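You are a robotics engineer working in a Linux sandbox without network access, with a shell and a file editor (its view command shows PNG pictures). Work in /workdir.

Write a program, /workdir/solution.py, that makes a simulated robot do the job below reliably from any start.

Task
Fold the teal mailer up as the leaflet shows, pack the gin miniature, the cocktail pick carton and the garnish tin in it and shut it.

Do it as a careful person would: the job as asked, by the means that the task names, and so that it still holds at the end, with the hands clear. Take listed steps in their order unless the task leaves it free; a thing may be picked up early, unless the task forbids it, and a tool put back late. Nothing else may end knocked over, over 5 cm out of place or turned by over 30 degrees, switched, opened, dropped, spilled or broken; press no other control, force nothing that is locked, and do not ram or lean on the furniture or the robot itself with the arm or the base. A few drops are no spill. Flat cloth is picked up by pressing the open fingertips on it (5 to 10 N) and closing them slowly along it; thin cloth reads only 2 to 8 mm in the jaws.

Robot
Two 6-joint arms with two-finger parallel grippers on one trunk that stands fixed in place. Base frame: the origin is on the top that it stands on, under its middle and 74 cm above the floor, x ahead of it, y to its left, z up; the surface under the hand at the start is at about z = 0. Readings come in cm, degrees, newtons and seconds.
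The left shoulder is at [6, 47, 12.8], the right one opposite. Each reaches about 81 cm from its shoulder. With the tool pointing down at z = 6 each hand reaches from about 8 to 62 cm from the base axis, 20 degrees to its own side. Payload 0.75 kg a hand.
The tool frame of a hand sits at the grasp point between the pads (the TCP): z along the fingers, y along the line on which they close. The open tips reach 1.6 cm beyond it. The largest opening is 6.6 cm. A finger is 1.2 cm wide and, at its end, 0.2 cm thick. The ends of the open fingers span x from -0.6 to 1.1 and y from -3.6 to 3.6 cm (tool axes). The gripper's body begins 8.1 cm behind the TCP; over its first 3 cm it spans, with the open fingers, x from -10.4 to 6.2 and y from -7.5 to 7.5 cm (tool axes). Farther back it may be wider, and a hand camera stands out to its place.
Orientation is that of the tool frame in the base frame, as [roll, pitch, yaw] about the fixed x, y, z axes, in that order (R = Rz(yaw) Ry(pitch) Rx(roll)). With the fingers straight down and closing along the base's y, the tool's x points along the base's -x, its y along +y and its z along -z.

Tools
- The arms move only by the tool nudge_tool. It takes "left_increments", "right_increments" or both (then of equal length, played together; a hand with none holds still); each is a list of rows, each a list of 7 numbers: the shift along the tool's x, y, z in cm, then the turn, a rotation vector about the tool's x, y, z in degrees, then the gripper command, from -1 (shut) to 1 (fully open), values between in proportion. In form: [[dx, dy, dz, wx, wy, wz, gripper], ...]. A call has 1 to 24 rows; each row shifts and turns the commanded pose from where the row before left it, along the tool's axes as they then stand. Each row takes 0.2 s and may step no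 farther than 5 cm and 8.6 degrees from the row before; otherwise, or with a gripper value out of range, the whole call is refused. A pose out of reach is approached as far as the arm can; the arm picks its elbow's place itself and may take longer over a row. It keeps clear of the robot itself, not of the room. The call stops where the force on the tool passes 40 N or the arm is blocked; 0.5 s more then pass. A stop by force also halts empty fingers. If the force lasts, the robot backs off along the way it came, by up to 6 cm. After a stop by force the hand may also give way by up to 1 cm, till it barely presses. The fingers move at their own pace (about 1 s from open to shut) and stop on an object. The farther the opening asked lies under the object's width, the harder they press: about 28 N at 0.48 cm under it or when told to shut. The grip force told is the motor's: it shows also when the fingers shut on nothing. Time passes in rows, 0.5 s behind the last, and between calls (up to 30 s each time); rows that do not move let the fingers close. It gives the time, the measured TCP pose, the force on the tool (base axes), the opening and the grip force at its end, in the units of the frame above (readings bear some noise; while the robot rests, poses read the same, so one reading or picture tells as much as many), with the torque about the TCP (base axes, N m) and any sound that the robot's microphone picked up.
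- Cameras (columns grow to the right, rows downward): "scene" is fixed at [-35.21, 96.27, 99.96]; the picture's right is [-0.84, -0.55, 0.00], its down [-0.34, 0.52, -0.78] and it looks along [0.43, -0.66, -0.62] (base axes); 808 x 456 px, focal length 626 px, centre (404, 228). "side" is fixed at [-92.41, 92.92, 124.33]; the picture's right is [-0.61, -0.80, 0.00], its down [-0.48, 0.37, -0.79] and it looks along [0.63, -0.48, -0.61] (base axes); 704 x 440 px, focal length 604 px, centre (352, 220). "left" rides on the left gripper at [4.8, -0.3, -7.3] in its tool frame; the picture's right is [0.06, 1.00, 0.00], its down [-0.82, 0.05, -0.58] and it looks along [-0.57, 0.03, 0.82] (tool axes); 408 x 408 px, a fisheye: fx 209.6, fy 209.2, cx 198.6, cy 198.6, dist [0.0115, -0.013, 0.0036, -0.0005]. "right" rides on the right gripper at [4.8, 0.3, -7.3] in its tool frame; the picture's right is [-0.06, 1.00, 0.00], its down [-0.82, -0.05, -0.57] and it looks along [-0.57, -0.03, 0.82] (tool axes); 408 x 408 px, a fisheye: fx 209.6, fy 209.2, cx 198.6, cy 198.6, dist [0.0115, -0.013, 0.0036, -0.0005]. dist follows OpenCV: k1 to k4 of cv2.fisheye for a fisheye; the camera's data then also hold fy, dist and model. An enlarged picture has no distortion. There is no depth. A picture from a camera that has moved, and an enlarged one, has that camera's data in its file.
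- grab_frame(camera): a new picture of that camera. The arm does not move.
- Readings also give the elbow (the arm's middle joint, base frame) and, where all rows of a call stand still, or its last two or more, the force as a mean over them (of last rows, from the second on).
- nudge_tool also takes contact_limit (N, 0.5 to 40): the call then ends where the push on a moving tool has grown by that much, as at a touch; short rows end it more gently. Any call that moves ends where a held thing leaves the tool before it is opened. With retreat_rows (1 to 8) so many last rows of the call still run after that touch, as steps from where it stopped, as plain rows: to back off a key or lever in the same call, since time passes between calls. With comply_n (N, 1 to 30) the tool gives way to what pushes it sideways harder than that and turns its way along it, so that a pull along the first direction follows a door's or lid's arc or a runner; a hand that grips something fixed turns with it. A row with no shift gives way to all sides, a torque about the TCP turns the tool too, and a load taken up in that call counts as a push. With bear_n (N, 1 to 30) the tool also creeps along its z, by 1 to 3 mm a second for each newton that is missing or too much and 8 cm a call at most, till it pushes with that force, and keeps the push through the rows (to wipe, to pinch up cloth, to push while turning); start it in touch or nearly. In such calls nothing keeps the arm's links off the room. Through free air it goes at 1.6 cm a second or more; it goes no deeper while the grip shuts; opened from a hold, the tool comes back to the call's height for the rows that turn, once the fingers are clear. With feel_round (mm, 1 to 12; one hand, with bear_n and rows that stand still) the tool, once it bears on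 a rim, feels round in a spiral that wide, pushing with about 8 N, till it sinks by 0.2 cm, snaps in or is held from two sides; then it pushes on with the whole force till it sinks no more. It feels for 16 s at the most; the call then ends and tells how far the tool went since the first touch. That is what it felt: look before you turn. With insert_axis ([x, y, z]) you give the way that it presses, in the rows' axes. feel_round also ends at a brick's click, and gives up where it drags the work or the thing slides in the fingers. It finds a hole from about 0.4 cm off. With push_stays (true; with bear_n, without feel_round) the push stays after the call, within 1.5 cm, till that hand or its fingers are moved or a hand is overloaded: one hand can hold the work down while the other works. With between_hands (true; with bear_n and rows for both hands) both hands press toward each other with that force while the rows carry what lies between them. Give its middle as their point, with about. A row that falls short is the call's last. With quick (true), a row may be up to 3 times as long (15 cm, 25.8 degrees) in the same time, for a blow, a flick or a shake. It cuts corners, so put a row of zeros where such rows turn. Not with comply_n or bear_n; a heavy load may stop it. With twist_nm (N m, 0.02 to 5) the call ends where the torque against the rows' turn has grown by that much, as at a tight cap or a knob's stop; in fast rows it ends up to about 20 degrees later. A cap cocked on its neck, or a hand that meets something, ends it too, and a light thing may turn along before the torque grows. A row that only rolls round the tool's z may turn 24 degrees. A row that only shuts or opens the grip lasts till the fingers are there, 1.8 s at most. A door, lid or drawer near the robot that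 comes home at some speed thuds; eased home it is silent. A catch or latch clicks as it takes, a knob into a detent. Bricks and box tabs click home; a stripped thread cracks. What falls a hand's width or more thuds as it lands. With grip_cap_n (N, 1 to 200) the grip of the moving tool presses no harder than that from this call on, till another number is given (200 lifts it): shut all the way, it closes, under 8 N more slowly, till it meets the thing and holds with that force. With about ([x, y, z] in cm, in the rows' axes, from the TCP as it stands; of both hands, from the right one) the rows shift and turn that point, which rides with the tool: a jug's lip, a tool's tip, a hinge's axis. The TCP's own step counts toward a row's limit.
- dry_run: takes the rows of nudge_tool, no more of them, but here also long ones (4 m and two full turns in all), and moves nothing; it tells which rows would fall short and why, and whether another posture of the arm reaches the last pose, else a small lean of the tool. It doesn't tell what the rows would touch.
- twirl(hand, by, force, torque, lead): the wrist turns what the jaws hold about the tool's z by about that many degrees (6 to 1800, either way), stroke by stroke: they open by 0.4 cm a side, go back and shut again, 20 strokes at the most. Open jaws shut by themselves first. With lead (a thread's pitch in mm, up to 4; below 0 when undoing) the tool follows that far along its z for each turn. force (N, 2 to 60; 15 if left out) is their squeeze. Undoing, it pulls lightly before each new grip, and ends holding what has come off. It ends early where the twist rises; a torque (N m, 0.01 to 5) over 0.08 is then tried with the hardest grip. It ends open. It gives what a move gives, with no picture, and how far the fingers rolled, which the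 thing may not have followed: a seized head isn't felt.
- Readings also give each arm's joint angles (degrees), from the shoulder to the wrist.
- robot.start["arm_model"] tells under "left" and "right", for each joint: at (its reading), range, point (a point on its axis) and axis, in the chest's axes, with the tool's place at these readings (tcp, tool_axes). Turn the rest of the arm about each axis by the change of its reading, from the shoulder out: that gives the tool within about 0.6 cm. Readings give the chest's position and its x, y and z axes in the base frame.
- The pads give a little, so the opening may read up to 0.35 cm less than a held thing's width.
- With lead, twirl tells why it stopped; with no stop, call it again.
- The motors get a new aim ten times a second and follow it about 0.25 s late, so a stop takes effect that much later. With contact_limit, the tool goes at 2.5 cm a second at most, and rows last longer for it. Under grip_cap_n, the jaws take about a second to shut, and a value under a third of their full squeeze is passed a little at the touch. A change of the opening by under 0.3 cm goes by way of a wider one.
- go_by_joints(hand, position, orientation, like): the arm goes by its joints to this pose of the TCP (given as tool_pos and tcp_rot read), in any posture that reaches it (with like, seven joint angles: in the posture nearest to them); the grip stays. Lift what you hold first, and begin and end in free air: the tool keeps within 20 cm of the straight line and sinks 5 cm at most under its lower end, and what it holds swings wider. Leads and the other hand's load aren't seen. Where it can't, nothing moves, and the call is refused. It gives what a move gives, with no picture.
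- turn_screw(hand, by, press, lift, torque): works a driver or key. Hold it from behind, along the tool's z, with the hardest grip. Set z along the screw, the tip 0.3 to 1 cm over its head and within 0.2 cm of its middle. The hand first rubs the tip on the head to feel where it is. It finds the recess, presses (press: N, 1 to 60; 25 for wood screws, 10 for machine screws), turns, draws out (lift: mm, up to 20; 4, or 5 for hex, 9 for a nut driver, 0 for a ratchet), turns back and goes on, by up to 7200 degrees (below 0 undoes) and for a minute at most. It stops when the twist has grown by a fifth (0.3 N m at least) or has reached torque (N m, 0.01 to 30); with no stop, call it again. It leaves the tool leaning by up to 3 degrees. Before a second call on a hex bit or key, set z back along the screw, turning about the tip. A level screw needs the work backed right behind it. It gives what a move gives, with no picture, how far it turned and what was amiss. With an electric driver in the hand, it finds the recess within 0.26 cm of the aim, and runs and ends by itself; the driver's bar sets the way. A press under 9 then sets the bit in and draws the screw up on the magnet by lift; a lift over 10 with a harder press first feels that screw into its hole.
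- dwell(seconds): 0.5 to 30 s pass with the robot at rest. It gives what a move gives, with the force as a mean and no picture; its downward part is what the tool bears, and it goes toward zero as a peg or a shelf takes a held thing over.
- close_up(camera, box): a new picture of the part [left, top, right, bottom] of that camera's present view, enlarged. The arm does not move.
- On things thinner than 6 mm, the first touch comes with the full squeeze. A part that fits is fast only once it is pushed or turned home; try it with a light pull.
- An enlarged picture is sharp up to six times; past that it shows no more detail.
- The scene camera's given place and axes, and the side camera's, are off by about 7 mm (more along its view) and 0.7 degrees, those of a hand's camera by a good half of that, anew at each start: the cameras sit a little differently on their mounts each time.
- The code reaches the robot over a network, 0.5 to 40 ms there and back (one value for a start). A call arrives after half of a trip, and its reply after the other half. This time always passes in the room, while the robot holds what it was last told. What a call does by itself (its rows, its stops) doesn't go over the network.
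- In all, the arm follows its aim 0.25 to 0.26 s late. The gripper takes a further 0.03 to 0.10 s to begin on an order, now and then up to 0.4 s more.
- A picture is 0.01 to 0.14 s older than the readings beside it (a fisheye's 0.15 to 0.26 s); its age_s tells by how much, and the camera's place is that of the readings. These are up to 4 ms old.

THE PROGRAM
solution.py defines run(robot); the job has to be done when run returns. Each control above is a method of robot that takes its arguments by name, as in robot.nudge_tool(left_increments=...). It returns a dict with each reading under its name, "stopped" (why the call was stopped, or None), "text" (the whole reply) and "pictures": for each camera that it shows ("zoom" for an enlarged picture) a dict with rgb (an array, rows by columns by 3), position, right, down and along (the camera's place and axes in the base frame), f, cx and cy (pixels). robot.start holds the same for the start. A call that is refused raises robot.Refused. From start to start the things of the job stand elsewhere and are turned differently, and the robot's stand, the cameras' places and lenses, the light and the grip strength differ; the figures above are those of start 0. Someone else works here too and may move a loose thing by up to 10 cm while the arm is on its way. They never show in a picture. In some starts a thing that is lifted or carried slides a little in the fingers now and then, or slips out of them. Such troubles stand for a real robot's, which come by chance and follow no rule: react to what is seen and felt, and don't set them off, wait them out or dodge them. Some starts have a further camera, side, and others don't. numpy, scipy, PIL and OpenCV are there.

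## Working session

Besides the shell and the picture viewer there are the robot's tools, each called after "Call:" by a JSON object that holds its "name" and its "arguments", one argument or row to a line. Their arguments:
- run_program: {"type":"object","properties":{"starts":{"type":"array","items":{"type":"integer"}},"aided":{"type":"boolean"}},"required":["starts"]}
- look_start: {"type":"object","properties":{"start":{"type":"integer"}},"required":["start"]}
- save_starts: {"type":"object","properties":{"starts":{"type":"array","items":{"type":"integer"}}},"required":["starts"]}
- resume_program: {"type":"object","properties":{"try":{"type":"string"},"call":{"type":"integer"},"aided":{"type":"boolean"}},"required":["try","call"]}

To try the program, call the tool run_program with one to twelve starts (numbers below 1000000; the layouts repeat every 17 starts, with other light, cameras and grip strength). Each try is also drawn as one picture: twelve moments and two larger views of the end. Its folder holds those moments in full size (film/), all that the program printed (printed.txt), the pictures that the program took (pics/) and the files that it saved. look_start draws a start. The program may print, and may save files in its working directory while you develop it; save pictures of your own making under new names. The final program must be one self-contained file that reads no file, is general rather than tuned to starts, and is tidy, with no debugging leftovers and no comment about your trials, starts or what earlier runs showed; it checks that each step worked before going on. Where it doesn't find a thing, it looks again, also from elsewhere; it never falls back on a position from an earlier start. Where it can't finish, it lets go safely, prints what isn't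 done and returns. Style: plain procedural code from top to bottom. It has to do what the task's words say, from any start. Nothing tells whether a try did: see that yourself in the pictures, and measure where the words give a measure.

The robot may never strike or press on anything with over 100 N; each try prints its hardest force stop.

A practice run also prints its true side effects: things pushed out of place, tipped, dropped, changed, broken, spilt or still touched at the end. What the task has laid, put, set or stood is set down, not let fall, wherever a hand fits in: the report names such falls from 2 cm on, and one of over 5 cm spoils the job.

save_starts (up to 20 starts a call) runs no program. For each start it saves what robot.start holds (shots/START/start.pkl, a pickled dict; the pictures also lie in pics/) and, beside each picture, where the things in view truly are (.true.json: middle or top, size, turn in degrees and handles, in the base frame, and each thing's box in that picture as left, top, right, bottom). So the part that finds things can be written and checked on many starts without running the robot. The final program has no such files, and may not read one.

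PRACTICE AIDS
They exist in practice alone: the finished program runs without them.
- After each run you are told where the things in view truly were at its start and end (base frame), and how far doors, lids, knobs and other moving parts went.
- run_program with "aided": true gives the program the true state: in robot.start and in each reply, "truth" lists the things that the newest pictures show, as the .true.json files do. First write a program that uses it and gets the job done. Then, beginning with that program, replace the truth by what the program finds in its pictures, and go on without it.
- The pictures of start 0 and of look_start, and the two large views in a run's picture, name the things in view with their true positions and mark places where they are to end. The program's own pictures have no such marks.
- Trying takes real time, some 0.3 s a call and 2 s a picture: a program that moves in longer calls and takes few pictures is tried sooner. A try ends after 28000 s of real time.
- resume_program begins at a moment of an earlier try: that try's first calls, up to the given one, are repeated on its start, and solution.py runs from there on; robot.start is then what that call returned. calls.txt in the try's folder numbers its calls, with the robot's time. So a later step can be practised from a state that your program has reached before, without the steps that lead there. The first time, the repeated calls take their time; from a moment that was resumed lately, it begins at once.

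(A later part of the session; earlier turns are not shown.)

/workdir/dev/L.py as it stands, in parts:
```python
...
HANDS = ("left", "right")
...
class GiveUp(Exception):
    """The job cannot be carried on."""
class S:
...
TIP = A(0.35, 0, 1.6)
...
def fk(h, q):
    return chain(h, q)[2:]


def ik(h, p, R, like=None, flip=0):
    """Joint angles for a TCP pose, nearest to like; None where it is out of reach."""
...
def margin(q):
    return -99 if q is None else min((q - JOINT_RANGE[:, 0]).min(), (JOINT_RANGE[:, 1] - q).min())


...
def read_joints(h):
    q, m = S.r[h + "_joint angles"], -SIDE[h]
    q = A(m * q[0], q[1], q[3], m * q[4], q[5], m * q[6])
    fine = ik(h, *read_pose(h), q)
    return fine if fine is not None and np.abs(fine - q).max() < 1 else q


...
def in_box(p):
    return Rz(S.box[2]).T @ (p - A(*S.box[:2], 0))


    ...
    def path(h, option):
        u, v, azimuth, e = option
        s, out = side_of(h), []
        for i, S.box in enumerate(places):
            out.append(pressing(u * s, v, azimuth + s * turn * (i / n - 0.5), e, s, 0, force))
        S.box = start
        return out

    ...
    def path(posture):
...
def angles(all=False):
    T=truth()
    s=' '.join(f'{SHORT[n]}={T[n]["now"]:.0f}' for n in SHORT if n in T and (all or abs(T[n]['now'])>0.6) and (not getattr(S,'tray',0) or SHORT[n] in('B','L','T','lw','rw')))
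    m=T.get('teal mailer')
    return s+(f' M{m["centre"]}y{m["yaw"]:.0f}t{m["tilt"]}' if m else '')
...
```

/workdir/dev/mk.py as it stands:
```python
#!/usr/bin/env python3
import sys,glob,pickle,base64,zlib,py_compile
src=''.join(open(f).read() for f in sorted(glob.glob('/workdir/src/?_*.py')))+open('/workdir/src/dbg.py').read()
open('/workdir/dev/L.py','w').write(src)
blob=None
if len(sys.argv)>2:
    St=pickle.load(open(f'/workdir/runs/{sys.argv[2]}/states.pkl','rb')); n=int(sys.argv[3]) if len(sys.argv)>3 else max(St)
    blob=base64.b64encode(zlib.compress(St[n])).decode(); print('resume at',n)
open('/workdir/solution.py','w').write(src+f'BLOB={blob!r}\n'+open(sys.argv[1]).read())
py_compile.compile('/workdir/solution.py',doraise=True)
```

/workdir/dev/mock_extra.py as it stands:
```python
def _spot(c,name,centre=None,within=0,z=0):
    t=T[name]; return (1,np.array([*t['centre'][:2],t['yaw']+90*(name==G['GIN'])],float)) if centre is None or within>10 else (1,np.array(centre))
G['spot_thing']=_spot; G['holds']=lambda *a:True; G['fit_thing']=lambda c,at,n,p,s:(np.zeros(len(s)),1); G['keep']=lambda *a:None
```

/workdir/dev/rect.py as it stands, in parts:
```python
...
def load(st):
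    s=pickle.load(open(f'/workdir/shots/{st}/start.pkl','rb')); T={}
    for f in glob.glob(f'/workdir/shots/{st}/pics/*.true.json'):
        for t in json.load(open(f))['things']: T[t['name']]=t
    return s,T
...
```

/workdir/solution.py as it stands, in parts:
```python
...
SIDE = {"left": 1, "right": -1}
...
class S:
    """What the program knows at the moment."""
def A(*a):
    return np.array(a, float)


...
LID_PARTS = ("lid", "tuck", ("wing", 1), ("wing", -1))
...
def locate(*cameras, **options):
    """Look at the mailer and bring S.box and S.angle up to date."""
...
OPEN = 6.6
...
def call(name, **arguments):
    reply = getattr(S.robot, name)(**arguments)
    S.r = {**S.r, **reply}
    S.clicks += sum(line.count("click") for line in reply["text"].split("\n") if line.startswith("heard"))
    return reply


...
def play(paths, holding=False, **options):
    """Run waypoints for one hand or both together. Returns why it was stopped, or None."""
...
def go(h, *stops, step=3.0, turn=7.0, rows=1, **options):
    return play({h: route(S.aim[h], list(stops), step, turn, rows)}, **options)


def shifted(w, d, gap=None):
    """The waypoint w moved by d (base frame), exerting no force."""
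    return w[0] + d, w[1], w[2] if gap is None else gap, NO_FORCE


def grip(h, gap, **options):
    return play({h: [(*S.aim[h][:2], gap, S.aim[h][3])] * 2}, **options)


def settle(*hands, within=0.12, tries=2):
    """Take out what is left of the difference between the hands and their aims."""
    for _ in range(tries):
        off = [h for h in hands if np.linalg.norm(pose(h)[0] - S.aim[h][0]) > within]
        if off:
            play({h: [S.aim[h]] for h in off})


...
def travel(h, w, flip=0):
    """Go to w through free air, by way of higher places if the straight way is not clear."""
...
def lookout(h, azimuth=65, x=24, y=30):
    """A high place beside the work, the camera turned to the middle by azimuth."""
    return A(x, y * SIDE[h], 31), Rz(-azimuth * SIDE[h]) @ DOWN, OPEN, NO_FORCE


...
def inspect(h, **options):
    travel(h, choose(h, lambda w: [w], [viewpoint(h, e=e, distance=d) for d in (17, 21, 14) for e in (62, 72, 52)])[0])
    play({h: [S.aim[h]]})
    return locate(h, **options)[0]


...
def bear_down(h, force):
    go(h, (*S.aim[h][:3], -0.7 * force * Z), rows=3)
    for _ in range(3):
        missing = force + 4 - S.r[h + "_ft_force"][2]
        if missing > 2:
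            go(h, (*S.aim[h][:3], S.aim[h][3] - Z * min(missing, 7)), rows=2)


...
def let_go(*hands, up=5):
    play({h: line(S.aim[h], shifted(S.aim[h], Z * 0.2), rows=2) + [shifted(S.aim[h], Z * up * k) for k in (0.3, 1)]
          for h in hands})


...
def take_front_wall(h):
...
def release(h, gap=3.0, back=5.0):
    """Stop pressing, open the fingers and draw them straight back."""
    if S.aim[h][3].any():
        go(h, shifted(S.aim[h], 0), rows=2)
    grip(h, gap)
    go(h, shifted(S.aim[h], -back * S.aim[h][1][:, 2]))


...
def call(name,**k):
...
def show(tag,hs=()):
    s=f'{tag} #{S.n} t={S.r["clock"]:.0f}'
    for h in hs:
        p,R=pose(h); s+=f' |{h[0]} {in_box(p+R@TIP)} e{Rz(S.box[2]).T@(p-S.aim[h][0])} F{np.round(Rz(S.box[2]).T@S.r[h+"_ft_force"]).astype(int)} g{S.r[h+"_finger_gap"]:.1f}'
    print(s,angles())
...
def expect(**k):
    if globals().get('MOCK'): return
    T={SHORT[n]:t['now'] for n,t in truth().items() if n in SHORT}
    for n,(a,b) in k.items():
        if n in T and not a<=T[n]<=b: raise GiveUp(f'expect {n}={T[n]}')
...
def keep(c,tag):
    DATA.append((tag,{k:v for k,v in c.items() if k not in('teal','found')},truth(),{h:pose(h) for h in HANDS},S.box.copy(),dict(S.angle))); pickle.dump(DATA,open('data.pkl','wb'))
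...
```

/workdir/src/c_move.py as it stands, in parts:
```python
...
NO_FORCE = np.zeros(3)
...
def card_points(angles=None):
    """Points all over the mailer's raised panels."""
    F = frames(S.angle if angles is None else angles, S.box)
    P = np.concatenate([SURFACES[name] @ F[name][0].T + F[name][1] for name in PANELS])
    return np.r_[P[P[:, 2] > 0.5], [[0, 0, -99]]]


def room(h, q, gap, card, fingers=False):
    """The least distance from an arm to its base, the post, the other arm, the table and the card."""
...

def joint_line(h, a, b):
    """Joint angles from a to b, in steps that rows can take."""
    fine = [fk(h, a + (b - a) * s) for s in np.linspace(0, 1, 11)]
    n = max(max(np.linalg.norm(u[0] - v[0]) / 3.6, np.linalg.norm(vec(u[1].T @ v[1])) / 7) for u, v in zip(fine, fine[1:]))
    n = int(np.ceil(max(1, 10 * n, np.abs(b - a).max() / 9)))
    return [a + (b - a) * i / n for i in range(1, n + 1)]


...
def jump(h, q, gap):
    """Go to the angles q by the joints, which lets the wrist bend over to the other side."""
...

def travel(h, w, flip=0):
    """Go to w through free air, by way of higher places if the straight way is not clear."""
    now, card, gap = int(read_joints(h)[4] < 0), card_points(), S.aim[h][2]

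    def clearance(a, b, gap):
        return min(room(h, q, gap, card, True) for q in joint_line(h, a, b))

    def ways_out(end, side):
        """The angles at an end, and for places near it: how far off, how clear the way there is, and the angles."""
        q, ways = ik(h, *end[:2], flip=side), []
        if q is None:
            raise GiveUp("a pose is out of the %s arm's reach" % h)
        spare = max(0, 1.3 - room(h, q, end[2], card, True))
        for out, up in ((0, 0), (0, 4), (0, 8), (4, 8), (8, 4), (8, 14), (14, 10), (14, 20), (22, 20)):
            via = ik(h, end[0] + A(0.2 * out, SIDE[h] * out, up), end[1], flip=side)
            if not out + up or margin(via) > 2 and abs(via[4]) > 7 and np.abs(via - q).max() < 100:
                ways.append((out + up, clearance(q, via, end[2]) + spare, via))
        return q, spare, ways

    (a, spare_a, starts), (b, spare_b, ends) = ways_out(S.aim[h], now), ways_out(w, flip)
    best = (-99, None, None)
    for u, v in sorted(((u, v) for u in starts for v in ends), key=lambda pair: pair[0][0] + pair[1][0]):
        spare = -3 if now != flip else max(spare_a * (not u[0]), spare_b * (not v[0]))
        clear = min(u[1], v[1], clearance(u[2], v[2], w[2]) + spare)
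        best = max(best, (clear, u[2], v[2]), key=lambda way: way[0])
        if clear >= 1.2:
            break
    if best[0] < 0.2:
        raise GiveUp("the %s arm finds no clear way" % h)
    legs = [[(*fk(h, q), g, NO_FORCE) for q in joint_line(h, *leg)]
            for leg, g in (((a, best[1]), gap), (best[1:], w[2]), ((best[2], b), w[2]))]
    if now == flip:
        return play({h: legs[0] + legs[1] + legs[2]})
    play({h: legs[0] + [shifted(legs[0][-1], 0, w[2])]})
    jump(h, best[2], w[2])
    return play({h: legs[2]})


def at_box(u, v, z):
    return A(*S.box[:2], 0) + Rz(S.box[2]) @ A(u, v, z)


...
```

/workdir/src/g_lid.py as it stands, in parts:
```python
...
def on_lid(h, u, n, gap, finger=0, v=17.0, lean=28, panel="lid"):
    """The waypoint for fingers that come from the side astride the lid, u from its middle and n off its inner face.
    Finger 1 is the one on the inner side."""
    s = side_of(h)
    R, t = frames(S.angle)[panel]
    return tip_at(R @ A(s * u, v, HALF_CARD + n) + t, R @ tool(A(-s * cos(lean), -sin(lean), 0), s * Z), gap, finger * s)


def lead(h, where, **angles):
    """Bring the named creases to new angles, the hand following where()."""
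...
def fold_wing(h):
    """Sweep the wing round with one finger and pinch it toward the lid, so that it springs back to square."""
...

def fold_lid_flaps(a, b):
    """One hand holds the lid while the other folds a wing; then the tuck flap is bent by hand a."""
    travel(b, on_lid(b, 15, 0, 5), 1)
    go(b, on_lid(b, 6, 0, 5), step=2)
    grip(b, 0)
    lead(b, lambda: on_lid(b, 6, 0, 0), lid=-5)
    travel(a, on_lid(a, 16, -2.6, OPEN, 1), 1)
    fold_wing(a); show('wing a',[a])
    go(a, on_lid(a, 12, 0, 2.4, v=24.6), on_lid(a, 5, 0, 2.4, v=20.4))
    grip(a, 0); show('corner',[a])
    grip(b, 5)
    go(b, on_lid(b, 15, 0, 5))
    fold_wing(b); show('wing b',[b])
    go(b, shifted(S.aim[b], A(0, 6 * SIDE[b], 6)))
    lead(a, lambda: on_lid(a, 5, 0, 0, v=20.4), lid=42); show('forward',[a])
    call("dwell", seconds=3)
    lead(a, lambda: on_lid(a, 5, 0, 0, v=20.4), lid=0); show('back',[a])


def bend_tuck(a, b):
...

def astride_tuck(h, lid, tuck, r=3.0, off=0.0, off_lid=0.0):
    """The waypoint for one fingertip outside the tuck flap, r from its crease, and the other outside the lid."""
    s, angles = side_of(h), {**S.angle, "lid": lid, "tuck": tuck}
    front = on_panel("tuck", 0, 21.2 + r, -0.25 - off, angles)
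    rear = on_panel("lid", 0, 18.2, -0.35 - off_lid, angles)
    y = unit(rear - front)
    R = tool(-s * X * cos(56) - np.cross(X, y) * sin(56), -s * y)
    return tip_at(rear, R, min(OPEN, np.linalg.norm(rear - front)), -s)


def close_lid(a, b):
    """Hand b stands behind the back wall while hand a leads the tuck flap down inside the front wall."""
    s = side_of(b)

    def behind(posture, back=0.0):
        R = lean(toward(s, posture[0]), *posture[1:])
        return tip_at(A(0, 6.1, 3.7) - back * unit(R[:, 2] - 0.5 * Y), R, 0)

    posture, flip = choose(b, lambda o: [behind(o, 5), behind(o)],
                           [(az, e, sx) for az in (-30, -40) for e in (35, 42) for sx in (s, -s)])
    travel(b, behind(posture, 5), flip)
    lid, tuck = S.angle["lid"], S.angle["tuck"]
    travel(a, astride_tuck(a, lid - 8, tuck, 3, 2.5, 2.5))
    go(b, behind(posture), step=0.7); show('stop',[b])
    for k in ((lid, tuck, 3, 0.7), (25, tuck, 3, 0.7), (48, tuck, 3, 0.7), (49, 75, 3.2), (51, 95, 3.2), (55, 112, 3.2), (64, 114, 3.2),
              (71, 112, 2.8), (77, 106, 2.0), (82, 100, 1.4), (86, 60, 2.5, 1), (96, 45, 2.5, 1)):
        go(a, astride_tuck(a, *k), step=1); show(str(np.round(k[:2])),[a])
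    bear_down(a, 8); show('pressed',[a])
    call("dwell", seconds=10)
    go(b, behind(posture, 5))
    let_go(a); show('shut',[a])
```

```bash
cd /workdir; python3 - <<'E'
s=open('src/g_lid.py').read()
i=s.index('def fold_lid_flaps'); j=s.index('def astride_tuck')
s=s[:i]+'''def bend_tuck(h):
    """Roll the tuck flap over so far that it springs back to a little short of square and will press on the front wall."""
    def on_tuck(u=6.0, gap=0.0):
        return on_lid(h, u, 0, gap, v=24.0, lean=20, panel="tuck")

    travel(h, on_tuck(12, 4))
    play({h: [S.aim[h]]})
    go(h, on_tuck(6, 4))
    settle(h, tries=1)
    grip(h, 0); show('tuck',[h])
    lead(h, on_tuck, tuck=124); show('rolled',[h])
    call("dwell", seconds=2)
    lead(h, on_tuck, tuck=70)
    grip(h, 3)
    go(h, on_tuck(12, 3)); show('free',[h])


def fold_lid_flaps(a, b):
    """Hand b holds the lid by a wing while a folds the tuck flap and the other wing; then a holds the tray for b."""
    travel(b, on_lid(b, 15, 0, 5), 1)
    go(b, on_lid(b, 9, 0, 5), step=2)
    grip(b, 0)
    lead(b, lambda: on_lid(b, 9, 0, 0), lid=0); show('lid',[b])
    bend_tuck(a)
    travel(a, on_lid(a, 16, -2.6, OPEN, 1), 1)
    fold_wing(a); show('wing a',[a])
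    go(a, shifted(S.aim[a], A(0, 6 * SIDE[a], 6)))
    lead(b, lambda: on_lid(b, 9, 0, 0), lid=22); show('forward',[b])
    lead(b, lambda: on_lid(b, 9, 0, 0), lid=0)
    take_front_wall(a); bear_down(a, 12); show('wall',[a])
    grip(b, 5); show('lid free',[b])
    go(b, on_lid(b, 15, 0, 5))
    fold_wing(b); show('wing b',[b])
    go(b, shifted(S.aim[b], A(0, 6 * SIDE[b], 6)))
    release(a)


'''+s[j:]
i=s.index('    go(b, behind(posture), step=0.7)')
s=s[:i]+'''    def seen(tag):
        play({a: [S.aim[a]]}); keep(locate(a)[0],tag); show(tag,[a]); print('   ',S.box,[round(S.angle[n]) for n in LID_PARTS])
    seen('before')
    lid, tuck = S.angle["lid"], S.angle["tuck"]
    go(a, *[astride_tuck(a, k, tuck, 3, 0.7) for k in (lid, 20, 40)], step=1)
    S.angle['lid']=40; seen('leaning')
    go(b, behind(posture), step=0.7); seen('stop')
    for k in ((42, tuck, 3.4), (44, 85, 3.4), (46, 100, 3.4), (50, 114, 3.4)):
        go(a, astride_tuck(a, *k), step=1); show(str(np.round(k[:2])))
    S.angle.update(lid=50,tuck=114); seen('bent')
    for k in ((56, 114, 3.3), (64, 114, 3.2), (71, 112, 2.8), (77, 106, 2.0), (82, 100, 1.4), (86, 60, 2.5, 1), (96, 45, 2.5, 1)):
        go(a, astride_tuck(a, *k), step=1); show(str(np.round(k[:2])))
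    bear_down(a, 8); show('pressed',[a])
    call("dwell", seconds=10)
    go(b, behind(posture, 5))
    let_go(a); show('shut',[a])
'''
open('src/g_lid.py','w').write(s)
E
cat dev/e27.py; cat > dev/e31.py <<'E'
def main():
    a,b='left','right'
    fold_lid_flaps(a,b); expect(T=(55,85),lw=(82,105),rw=(82,105))
    keep(inspect(b),'insp'); print(S.box,[round(S.angle[n]) for n in LID_PARTS if n in S.angle]); show('seen')
    close_lid(a,b)
    travel(a,lookout(a)); keep(inspect(b),'insp'); call('grab_frame',camera='scene'); show('end')
E
python3 dev/mk.py dev/e31.py 045_start6 371; python3 dev/mock.py 6; diff <(sed -n '/def fold_lid_flaps/,/^def bend/p' runs/046_start6/solution.py) /dev/null | head -20
```

```text
def main():
    a,b='left','right'
    fold_lid_flaps(a,b)
    keep(inspect(b),'insp'); print(S.box,[round(S.angle[n]) for n in LID_PARTS if n in S.angle]); 
    call('grab_frame',camera='scene'); show('end')
resume at 371
[26.56 -0.06 89.73] [0, 70, 94, 94]
    [26.56 -0.06 89.73] [0, 70, 94, 94]
    [26.56 -0.06 89.73] [40, 70, 94, 94]
    [26.56 -0.06 89.73] [40, 70, 94, 94]
    [26.56 -0.06 89.73] [50, 114, 94, 94]
mock ok t= 160 calls 464
1,129d0
< def fold_lid_flaps(a, b):
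<     """One hand holds the lid while the other folds a wing; then the tuck flap is bent by hand a."""
<     travel(b, on_lid(b, 15, 0, 5), 1)
<     go(b, on_lid(b, 6, 0, 5), step=2)
<     grip(b, 0)
<     lead(b, lambda: on_lid(b, 6, 0, 0), lid=-5)
<     travel(a, on_lid(a, 16, -2.6, OPEN, 1), 1)
<     fold_wing(a); show('wing a',[a])
<     go(a, on_lid(a, 12, 0, 2.4, v=24.6), on_lid(a, 5, 0, 2.4, v=20.4))
<     grip(a, 0); show('corner',[a])
<     grip(b, 5)
<     go(b, on_lid(b, 15, 0, 5))
<     fold_wing(b); show('wing b',[b])
<     go(b, shifted(S.aim[b], A(0, 6 * SIDE[b], 6)))
< 
<     def on_tuck(u=6.0, gap=0.0):
<         return on_lid(a, u, 0, gap, v=23.8, lean=20, panel="tuck")
< 
<     grip(a, 1.5)
```

```bash
cd /workdir; sed -i 's/on_lid(b, 9, 0/on_lid(b, 6, 0/' src/g_lid.py; python3 dev/mk.py dev/e31.py 045_start6 371; python3 dev/mock.py 6 | tail -1
```

```text
resume at 371
mock ok t= 161 calls 464
```

Call:
{"name": "resume_program", "arguments": {
  "try": "045_start6",
  "call": 371,
  "aided": true
}}

```text
start 6: the program ran to its end; ended at 645 s after 47 calls; force stops 0; side effects: none; picture: runs/050_start6/film.png
truly, at the start (base frame, cm): teal mailer middle [23.4, 2.9, 0.1], turned 109.0 degrees; gin miniature middle [10.7, -24.0, 1.0], turned 2.0 degrees; teal mailer inside top [23.0, 2.7, 0.2], turned 109.0 degrees; cocktail pick carton middle [4.9, 20.5, 0.9], turned -161.0 degrees; garnish tin middle [26.8, 31.4, 0.9], turned -58.0 degrees; teal mailer left outer wall middle [27.0, -7.8, 0.1], turned to -0.0 degrees (shut 90.0, open 0.0); teal mailer left front ear middle [34.2, -4.7, 0.1], turned to -0.0 degrees (shut 90.0, open 0.0); teal mailer front wall middle [30.9, 5.4, 0.1], turned to 0.0 degrees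 (shut 90.0, open 0.0); teal mailer left wall top middle [27.9, -10.6, 0.1], turned to 0.0 degrees (shut 90.0, open 0.0); teal mailer left inner wall middle [28.8, -13.4, 0.1], turned to 0.0 degrees (shut 90.0, open 0.0); teal mailer left back ear middle [19.3, -9.8, 0.1], turned to 0.0 degrees (shut 90.0, open 0.0); teal mailer back wall middle [15.7, 0.3, 0.1], turned to -0.0 degrees (shut 90.0, open 0.0); teal mailer right front ear middle [27.4, 15.5, 0.1], turned to -0.0 degrees (shut 90.0, open 0.0); teal mailer right outer wall middle [19.7, 13.6, 0.1], turned to -0.0 degrees (shut 90.0, open 0.0); teal mailer left lid wing middle [11.2, -11.6, 0.1], turned to 0.0 degrees (shut 90.0, open 0.0); teal mailer lid middle [8.2, -2.3, 0.1], turned to -0.0 degrees (shut 90.0, open 0.0)
truly, at the end (base frame, cm): teal mailer middle [26.7, -0.5, 0.1], turned 88.0 degrees; gin miniature middle [26.3, -3.5, 1.2], turned -92.0 degrees; teal mailer inside top [26.3, -0.5, 0.2], turned 88.0 degrees; cocktail pick carton middle [26.1, 2.6, 1.1], turned 178.0 degrees; garnish tin middle [26.0, 2.7, 2.8], turned 2.0 degrees; teal mailer right wall top middle [27.0, 7.9, 5.5], turned to 92.3 degrees (shut 90.0, open 0.0); teal mailer right inner wall middle [27.0, 7.6, 2.8], turned to 86.9 degrees (shut 90.0, open 0.0); teal mailer right outer wall middle [27.0, 8.1, 2.8], turned to 89.5 degrees (shut 90.0, open 0.0); teal mailer right lid wing middle [23.2, 7.3, 10.9], turned to 91.7 degrees (shut 90.0, open 0.0); teal mailer front wall middle [32.1, -0.7, 2.8], turned to 90.1 degrees (shut 90.0, open 0.0); teal mailer lid middle [21.0, -0.3, 10.7], turned to 5.9 degrees (shut 90.0, open 0.0); teal mailer tuck flap middle [23.3, -0.4, 16.8], turned to 67.6 degrees (shut 90.0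, open 0.0); teal mailer left lid wing middle [20.6, -10.0, 10.9], turned to 1.2 degrees (shut 90.0, open 0.0); teal mailer back wall middle [21.1, -0.3, 2.8], turned to 84.9 degrees (shut 90.0, open 0.0); teal mailer left wall top middle [26.4, -8.9, 5.5], turned to 88.4 degrees (shut 90.0, open 0.0); teal mailer left inner wall middle [26.4, -8.6, 2.9], turned to 90.9 degrees (shut 90.0, open 0.0)
truly, parts that move: teal mailer left outer wall turns from 90 (shut) to 0 (open) degrees: -0 at the start, -0 to 89.5 on the way, 89.5 at the end; teal mailer left front ear turns from 90 (shut) to 0 (open) degrees: -0 at the start, -0 to -0 on the way, -0 at the end; teal mailer front wall turns from 90 (shut) to 0 (open) degrees: 0 at the start, 0 to 90.1 on the way, 90.1 at the end; teal mailer left wall top turns from 90 (shut) to 0 (open) degrees: 0 at the start, 0 to 88.4 on the way, 88.4 at the end; teal mailer left inner wall turns from 90 (shut) to 0 (open) degrees: 0 at the start, 0 to 90.9 on the way, 90.9 at the end; teal mailer left back ear turns from 90 (shut) to 0 (open) degrees: 0 at the start, 0 to 0 on the way, 0 at the end; teal mailer back wall turns from 90 (shut) to 0 (open) degrees: -0 at the start, -0 to 84.9 on the way, 84.9 at the end; teal mailer right front ear turns from 90 (shut) to 0 (open) degrees: -0 at the start, -0 to -0 on the way, -0 at the end
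lid #377 t=566 |r [-6.11  6.28 11.51] e[-0.11  0.11 -0.18] F[-5  5  0] g0.1 B=85 L=1 lw=-4 rw=-14 M[26.8, -0.3, 0.2]y89t1
tuck #383 t=576 |l [ 5.98  6.72 18.69] e[-0.03  0.05  0.01] F[-2  2  0] g0.1 B=85 L=1 lw=-4 rw=-14 M[27.0, -0.2, 0.3]y88t1
rolled #384 t=580 |l [ 5.93  4.03 14.89] e[-0.08 -0.    0.37] F[3 0 8] g0.1 L=4 T=122 lw=-4 rw=-14 M[27.1, -0.5, 0.1]y88t0
free #388 t=588 |l [12.19  3.92 16.67] e[ 0.19  0.02 -0.36] F[-4 -3 -4] g3.0 B=85 L=2 T=68 lw=-4 rw=-14 M[27.2, -0.4, 0.2]y88t0
pinched #393 t=603 B=85 L=2 T=68 lw=-4 rw=162 M[27.2, -0.3, 0.2]y89t0
wing a #395 t=608 |l [13.94  5.56 11.6 ] e[-0.06  0.43 -0.17] F[-5 -4 -4] g4.5 B=85 L=2 T=68 lw=-4 rw=92 M[27.1, -0.3, 0.2]y89t0
forward #397 t=612 |r [-5.99  3.86 11.25] e[ 0.01  0.06 -0.16] F[-4  6  2] g0.1 B=85 L=23 T=68 lw=-4 rw=92 M[26.9, -0.3, 0.2]y89t0
wall #408 t=627 |l [ 5.03 -5.29  3.45] e[ 0.02  0.05 -0.05] F[ 2 -1 18] g0.1 T=68 lw=-4 rw=92 M[26.7, -0.5, 0.2]y88t1
lid free #409 t=629 |r [-5.43  5.53 11.88] e[0.05 0.07 0.17] F[-5  4  2] g5.0 T=68 lw=-4 rw=92 M[26.7, -0.5, 0.1]y88t0
pinched #412 t=636 L=24 T=68 lw=5 rw=92 M[26.7, -0.5, 0.1]y88t0
wing b #414 t=641 |r [-14.08   5.2   11.68] e[-0.08  0.07 -0.1 ] F[ 6 -4 -2] g4.5 B=85 L=6 lw=1 rw=92 M[26.7, -0.5, 0.1]y88t0
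Traceback (most recent call last):
  File "solution.py", line 1557, in run
    main()
    ~~~~^^
  File "solution.py", line 1591, in main
    fold_lid_flaps(a,b); expect(T=(55,85),lw=(82,105),rw=(82,105))
                         ~~~~~~^^^^^^^^^^^^^^^^^^^^^^^^^^^^^^^^^^^
  File "solution.py", line 1569, in expect
    if n in T and not a<=T[n]<=b: raise GiveUp(f'expect {n}={T[n]}')
                                  ^^^^^^^^^^^^^^^^^^^^^^^^^^^^^^^^^^
<run_path>.GiveUp: expect lw=1.2
```

```bash
cd /workdir; cat > dev/e32.py <<'E'
def main():
    a,b='left','right'
    S.angle['wing',-1]=1
    keep(inspect(b),'insp'); print(S.box,[round(S.angle[n]) for n in LID_PARTS if n in S.angle]); show('seen')
    close_lid(a,b)
    travel(a,lookout(a)); keep(inspect(b),'insp'); call('grab_frame',camera='scene'); show('end')
E
python3 dev/mk.py dev/e32.py 050_start6 418; python3 dev/mock.py 6 | tail -3
```

```text
resume at 418
<run_path>.GiveUp: the right arm finds no posture for the next move

mock ok t= 8 calls 422
```

```bash
cd /workdir; python3 dev/mock.py 6 | head -20 | cut -c1-200
```

```text
[26.03 -0.74 87.95] [0, 70, 94, 1]
why (-30, 35, -1) 0 1 ([81.0, 15.0, 128.0, -129.0, 25.0, -125.0], 'post 7.4 arm 11.5(0, 4) table 3.0 card -0.6(14)')
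why (-30, 35, 1) 0 1 ([82.0, 16.0, 127.0, -126.0, 25.0, 54.0], 'post 1.6 arm 11.5(4, 4) table 3.0 card -1.4(12)')
why (-30, 42, -1) 0 1 ([80.0, 14.0, 124.0, -103.0, 17.0, -151.0], 'post 7.6 arm 11.4(1, 4) table 4.5 card -1.2(14)')
why (-30, 42, 1) 0 1 ([81.0, 14.0, 123.0, -101.0, 17.0, 27.0], 'post 1.7 arm 11.4(5, 4) table 4.5 card -0.9(12)')
ile "/workdir/solution.py", line 1557, in run
    main()
    ~~~~^^
  File "/workdir/solution.py", line 1593, in main
    close_lid(a,b)
    ~~~~~~~~~^^^^^
  File "/workdir/solution.py", line 1484, in close_lid
    posture, flip = choose(b, lambda o: [behind(o, 5), behind(o)],
                    ~~~~~~^^^^^^^^^^^^^^^^^^^^^^^^^^^^^^^^^^^^^^^^
                           [(az, e, sx) for az in (-30, -40) for e in (35, 42) for sx in (s, -s)])
                           ^^^^^^^^^^^^^^^^^^^^^^^^^^^^^^^^^^^^^^^^^^^^^^^^^^^^^^^^^^^^^^^^^^^^^^^
  File "/workdir/solution.py", line 1576, in choose
    try: return _choose(h,make,options,flips,enough,card)
                ~~~~~~~^^^^^^^^^^^^^^^^^^^^^^^^^^^^^^^^^^
  File "/workdir/solution.py", line 645, in choose
```

```bash
cd /workdir; sed -i "s/close_lid(a,b)/close_lid(b,a)/" dev/e32.py; python3 dev/mk.py dev/e32.py 050_start6 418; python3 dev/mock.py 6 | tail -3
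```

```text
resume at 418
    [26.03 -0.74 87.95] [40, 70, 94, 1]
    [26.03 -0.74 87.95] [50, 114, 94, 1]
mock ok t= 75 calls 461
```

Call:
{"name": "resume_program", "arguments": {
  "try": "050_start6",
  "call": 418,
  "aided": true
}}

```text
start 6: the program ran to its end; ended at 720 s after 41 calls; force stops 0; side effects: none; picture: runs/051_start6/film.png
truly, at the start (base frame, cm): teal mailer middle [23.4, 2.9, 0.1], turned 109.0 degrees; gin miniature middle [10.7, -24.0, 1.0], turned 2.0 degrees; teal mailer inside top [23.0, 2.7, 0.2], turned 109.0 degrees; cocktail pick carton middle [4.9, 20.5, 0.9], turned -161.0 degrees; garnish tin middle [26.8, 31.4, 0.9], turned -58.0 degrees; teal mailer left outer wall middle [27.0, -7.8, 0.1], turned to -0.0 degrees (shut 90.0, open 0.0); teal mailer left front ear middle [34.2, -4.7, 0.1], turned to -0.0 degrees (shut 90.0, open 0.0); teal mailer front wall middle [30.9, 5.4, 0.1], turned to 0.0 degrees (shut 90.0, open 0.0); teal mailer left wall top middle [27.9, -10.6, 0.1], turned to 0.0 degrees (shut 90.0, open 0.0); teal mailer left inner wall middle [28.8, -13.4, 0.1], turned to 0.0 degrees (shut 90.0, open 0.0); teal mailer left back ear middle [19.3, -9.8, 0.1], turned to 0.0 degrees (shut 90.0, open 0.0); teal mailer back wall middle [15.7, 0.3, 0.1], turned to -0.0 degrees (shut 90.0, open 0.0); teal mailer right front ear middle [27.4, 15.5, 0.1], turned to -0.0 degrees (shut 90.0, open 0.0); teal mailer right outer wall middle [19.7, 13.6, 0.1], turned to -0.0 degrees (shut 90.0, open 0.0); teal mailer left lid wing middle [11.2, -11.6, 0.1], turned to 0.0 degrees (shut 90.0, open 0.0); teal mailer lid middle [8.2, -2.3, 0.1], turned to -0.0 degrees (shut 90.0, open 0.0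)
truly, at the end (base frame, cm): teal mailer middle [28.2, -1.4, 0.1], turned 48.0 degrees; gin miniature middle [25.6, -3.5, 1.2], turned -131.0 degrees; teal mailer inside top [27.9, -1.2, 0.2], turned 48.0 degrees; cocktail pick carton middle [29.8, 1.4, 1.1], turned 138.0 degrees; garnish tin middle [29.4, 1.8, 2.8], turned -37.0 degrees; teal mailer tuck flap middle [25.1, 1.4, 17.2], turned to 59.3 degrees (shut 90.0, open 0.0); teal mailer left lid wing middle [17.3, -4.7, 10.9], turned to 0.7 degrees (shut 90.0, open 0.0); teal mailer left wall top middle [22.7, -7.7, 5.5], turned to 88.4 degrees (shut 90.0, open 0.0); teal mailer lid middle [23.8, 2.6, 10.7], turned to 2.8 degrees (shut 90.0, open 0.0); teal mailer left inner wall middle [22.9, -7.5, 2.9], turned to 90.9 degrees (shut 90.0, open 0.0); teal mailer left outer wall middle [22.5, -7.8, 2.8], turned to 89.5 degrees (shut 90.0, open 0.0); teal mailer front wall middle [32.2, -5.0, 2.8], turned to 90.0 degrees (shut 90.0, open 0.0); teal mailer right lid wing middle [30.4, 7.0, 11.0], turned to 91.3 degrees (shut 90.0, open 0.0); teal mailer back wall middle [24.1, 2.3, 2.8], turned to 85.0 degrees (shut 90.0, open 0.0); teal mailer right wall top middle [33.8, 4.8, 5.5], turned to 92.3 degrees (shut 90.0, open 0.0); teal mailer right inner wall middle [33.6, 4.6, 2.8], turned to 86.9 degrees (shut 90.0, open 0.0)
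truly, parts that move: teal mailer left outer wall turns from 90 (shut) to 0 (open) degrees: -0 at the start, -0 to 89.5 on the way, 89.5 at the end; teal mailer left front ear turns from 90 (shut) to 0 (open) degrees: -0 at the start, -0 to -0 on the way, -0 at the end; teal mailer front wall turns from 90 (shut) to 0 (open) degrees: 0 at the start, 0 to 90.1 on the way, 90 at the end; teal mailer left wall top turns from 90 (shut) to 0 (open) degrees: 0 at the start, 0 to 88.4 on the way, 88.4 at the end; teal mailer left inner wall turns from 90 (shut) to 0 (open) degrees: 0 at the start, 0 to 90.9 on the way, 90.9 at the end; teal mailer left back ear turns from 90 (shut) to 0 (open) degrees: 0 at the start, 0 to 89.4 on the way, 89.4 at the end; teal mailer back wall turns from 90 (shut) to 0 (open) degrees: -0 at the start, -0 to 85 on the way, 85 at the end; teal mailer right front ear turns from 90 (shut) to 0 (open) degrees: -0 at the start, -0 to 89.5 on the way, 89.5 at the end
[26.27 -0.46 88.92] [0, 70, 94, 4]
seen #423 t=651 B=85 L=6 T=68 lw=1 rw=92 M[26.7, -0.5, 0.1]y88t0
before #429 t=670 |r [-0.1   8.7  15.17] e[-0.09 -0.04 -0.02] F[-2 -2  2] g6.5 B=85 L=-31 T=70 lw=-6 rw=91 M[25.5, -0.7, 0.4]y53t3
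    [26.27 -0.46 88.92] [0, 70, 94, 4]
leaning #432 t=674 |r [-0.01 -0.97 12.89] e[-0.01 -0.    0.04] F[ 7 -3 -1] g5.6 B=85 L=-1 T=64 lw=1 rw=91 M[25.7, 0.3, 0.1]y44t0
    [26.27 -0.46 88.92] [40, 70, 94, 4]
stop #435 t=677 |r [ 0.02 -0.89 12.75] e[ 0.02  0.07 -0.1 ] F[-1  1  3] g5.6 B=85 L=-8 T=60 lw=1 rw=91 M[27.9, -1.4, 0.1]y49t0
    [26.27 -0.46 88.92] [40, 70, 94, 4]
[42. 70.] #436 t=678 B=85 L=-6 T=59 lw=1 rw=91 M[27.9, -1.4, 0.1]y49t0
[44 85] #437 t=679 B=85 L=-6 T=59 lw=1 rw=91 M[27.9, -1.4, 0.1]y49t0
[ 46 100] #438 t=680 B=85 L=-6 T=59 lw=1 rw=91 M[27.9, -1.4, 0.1]y49t0
[ 50 114] #439 t=681 B=85 L=-6 T=59 lw=1 rw=91 M[27.9, -1.4, 0.1]y49t0
bent #441 t=681 |r [-0.02 -1.25 10.32] e[-0.03  0.04  0.07] F[ 8 -7  0] g4.0 B=85 L=-6 T=59 lw=1 rw=91 M[27.9, -1.4, 0.1]y49t0
    [26.27 -0.46 88.92] [50, 114, 94, 4]
[ 56 114] #442 t=682 B=85 L=-6 T=59 lw=1 rw=91 M[27.9, -1.4, 0.1]y49t0
[ 64 114] #443 t=683 B=85 L=-6 lw=1 rw=91 M[27.9, -1.4, 0.1]y49t0
[ 71 112] #444 t=684 B=85 L=-6 lw=1 rw=91 M[27.9, -1.4, 0.1]y49t0
[ 77 106] #445 t=685 B=85 L=-6 lw=1 rw=91 M[27.9, -1.4, 0.1]y49t0
[ 82 100] #446 t=686 B=85 L=-6 lw=1 M[27.9, -1.4, 0.1]y49t0
[86 60] #447 t=687 B=85 L=-6 lw=1 M[27.9, -1.4, 0.1]y49t0
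[96 45] #448 t=688 B=85 L=-5 lw=1 M[28.2, -1.2, 0.1]y49t0
pressed #449 t=689 |r [ 0.31 -4.76  5.67] e[ 0.28 -0.19  0.83] F[ 6 -3 16] g5.8 B=85 L=-5 lw=1 M[28.2, -1.2, 0.2]y49t1
shut #452 t=702 |r [-0.31 -4.64  9.51] e[-0.3  -0.09 -0.32] F[ 1  0 -5] g5.8 B=85 L=-5 T=59 lw=1 rw=91 M[28.2, -1.5, 0.1]y49t0
end #459 t=720 B=85 L=3 T=59 lw=1 rw=91 M[28.2, -1.4, 0.1]y48t0
```

```bash
cd /workdir; sed -n '424,432p' runs/051_start6/calls.txt | cut -c1-150; python3 - <<'E'
import sys,pickle; sys.path.insert(0,'dev')
from L import *
St=pickle.load(open('runs/051_start6/states.pkl','rb'))
for n in range(423,430):
    d=pickle.loads(St[n])
    for k,v in d.items(): setattr(S,k,v)
    print(n,[ (h[0],in_box(S.aim[h][0]+S.aim[h][1]@TIP),S.aim[h][2]) for h in HANDS])
E
```

```text
424 657.2 s nudge_tool
425 661.4 s nudge_tool
426 666.8 s nudge_tool
427 669.3 s nudge_tool
428 670.0 s nudge_tool
429 670.0 s grab_frame
430 673.0 s nudge_tool
431 673.7 s nudge_tool
432 673.7 s grab_frame
423 [('l', array([ 7.41, -5.24,  7.65]), np.float64(3.0)), ('r', array([-8.22,  3.37, 18.01]), 6.6)]
424 [('l', array([13.48, -1.63,  9.77]), 0), ('r', array([-8.22,  3.37, 18.01]), 6.6)]
425 [('l', array([2.35, 9.95, 5.85]), 0), ('r', array([-8.22,  3.37, 18.01]), 6.6)]
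426 [('l', array([2.35, 9.95, 5.85]), 0), ('r', array([-6.48,  2.95, 12.47]), 6.6)]
427 [('l', array([2.35, 9.95, 5.85]), 0), ('r', array([-0.  ,  8.74, 15.19]), 6.6)]
428 [('l', array([2.35, 9.95, 5.85]), 0), ('r', array([-0.  ,  8.74, 15.19]), 6.6)]
429 [('l', array([2.35, 9.95, 5.85]), 0), ('r', array([-0.  ,  8.74, 15.19]), 6.6)]
```

View /workdir/runs/051_start6/film.png

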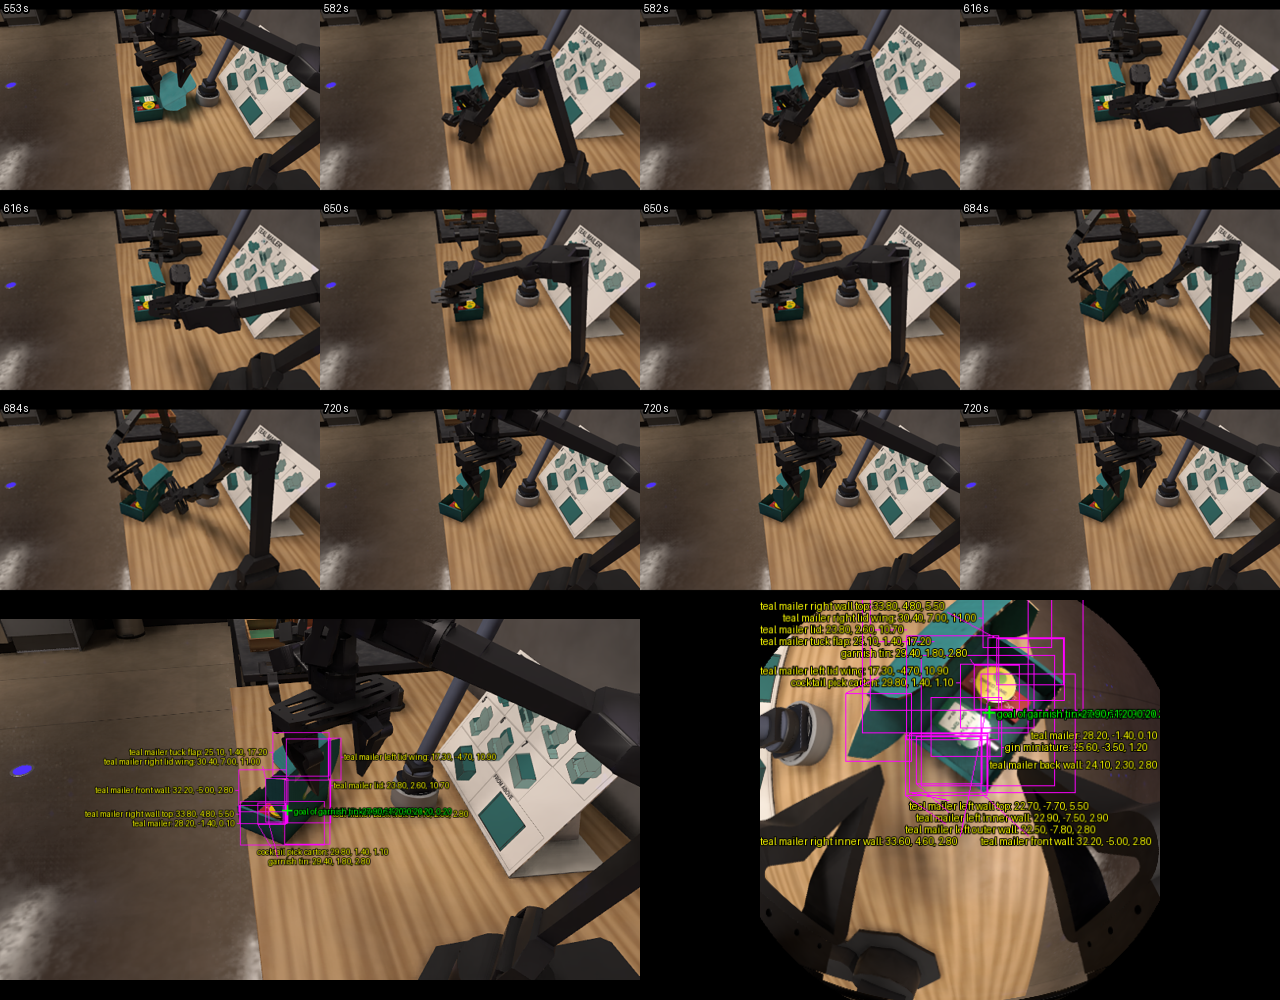

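```bash
cd /workdir; python3 - <<'E'
s=open('src/c_move.py').read()
i=s.index('def travel('); j=s.index('def at_box')
s=s[:i]+'''def travel(h, w, flip=0):
    """Go to w through free air, by way of higher places if the straight way is not clear."""
    now, card, gap = int(read_joints(h)[4] < 0), card_points(), S.aim[h][2]
    a, b = ik(h, *S.aim[h][:2], flip=now), ik(h, *w[:2], flip=flip)
    if a is None or b is None:
        raise GiveUp("a pose is out of the %s arm's reach" % h)
    tight = [(fk(h, q)[0], 1.3 - room(h, q, g, card, True)) for q, g in ((a, gap), (b, w[2]))]

    def clearance(q0, q1, gap):
        """The least room on the way; where an end of the journey is tight, so may be its last centimetres."""
        return min(room(h, q, gap, card, True) + max(0, *(lack - 0.2 * np.linalg.norm(fk(h, q)[0] - p) for p, lack in tight))
                   for q in joint_line(h, q0, q1, 2))

    def ways_out(end, q):
        """For places near an end: how far off, how clear the way there is, and the angles."""
        ways = []
        for back, out, up in ((0, 0, 0), (4, 0, 0), (0, 0, 4), (8, 0, 2), (0, 0, 8), (0, 4, 8), (0, 8, 4), (6, 4, 8), (0, 8, 14),
                              (0, 14, 10), (0, 14, 20), (0, 22, 20)):
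            via = ik(h, end[0] - back * end[1][:, 2] + A(0.2 * out, SIDE[h] * out, up), end[1], flip=int(q[4] < 0))
            if not back + out + up or margin(via) > 2 and abs(via[4]) > 7 and np.abs(via - q).max() < 100:
                ways.append((back + out + up, clearance(q, via, end[2]), via))
        return ways

    starts, ends, best = ways_out(S.aim[h], a), ways_out(w, b), (-99, None, None)
    for u, v in sorted(((u, v) for u in starts for v in ends), key=lambda pair: pair[0][0] + pair[1][0]):
        if min(u[1], v[1]) > best[0]:
            clear = min(u[1], v[1], clearance(u[2], v[2], w[2]) - 3 * (now != flip))
            best = max(best, (clear, u[2], v[2]), key=lambda way: way[0])
        if best[0] >= 1.2:
            break
    if best[0] < 0.2:
        raise GiveUp("the %s arm finds no clear way" % h)
    legs = [[(*fk(h, q), g, NO_FORCE) for q in joint_line(h, *leg)]
            for leg, g in (((a, best[1]), gap), (best[1:], w[2]), ((best[2], b), w[2]))]
    if now == flip:
        return play({h: legs[0] + legs[1] + legs[2]})
    play({h: legs[0] + [shifted(legs[0][-1], 0, w[2])]})
    jump(h, best[2], w[2])
    return play({h: legs[2]})


'''+s[j:]
s=s.replace('''def joint_line(h, a, b):
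    """Joint angles from a to b, in steps that rows can take."""''','''def joint_line(h, a, b, parts=1):
    """Joint angles from a to b, in steps that rows can take, or in parts of such steps."""''').replace("n = int(np.ceil(max(1, 10 * n, np.abs(b - a).max() / 9)))","n = int(np.ceil(parts * max(1, 10 * n, np.abs(b - a).max() / 9)))")
open('src/c_move.py','w').write(s)
s=open('src/g_lid.py').read()
s=s.replace("    travel(a, astride_tuck(a, lid - 8, tuck, 3, 2.5, 2.5))\n","    w = astride_tuck(a, lid - 3, tuck, 3, 0.7)\n    travel(a, shifted(w, -4 * w[1][:, 2]))\n")
open('src/g_lid.py','w').write(s)
E
python3 dev/mk.py dev/e32.py 050_start6 418; time python3 dev/mock.py 6 | tail -3
```

```text
resume at 418
    [26.03 -0.74 87.95] [40, 70, 94, 1]
    [26.03 -0.74 87.95] [50, 114, 94, 1]
mock ok t= 76 calls 461
real	0m2.535s
user	0m2.707s
sys	0m0.032s
```

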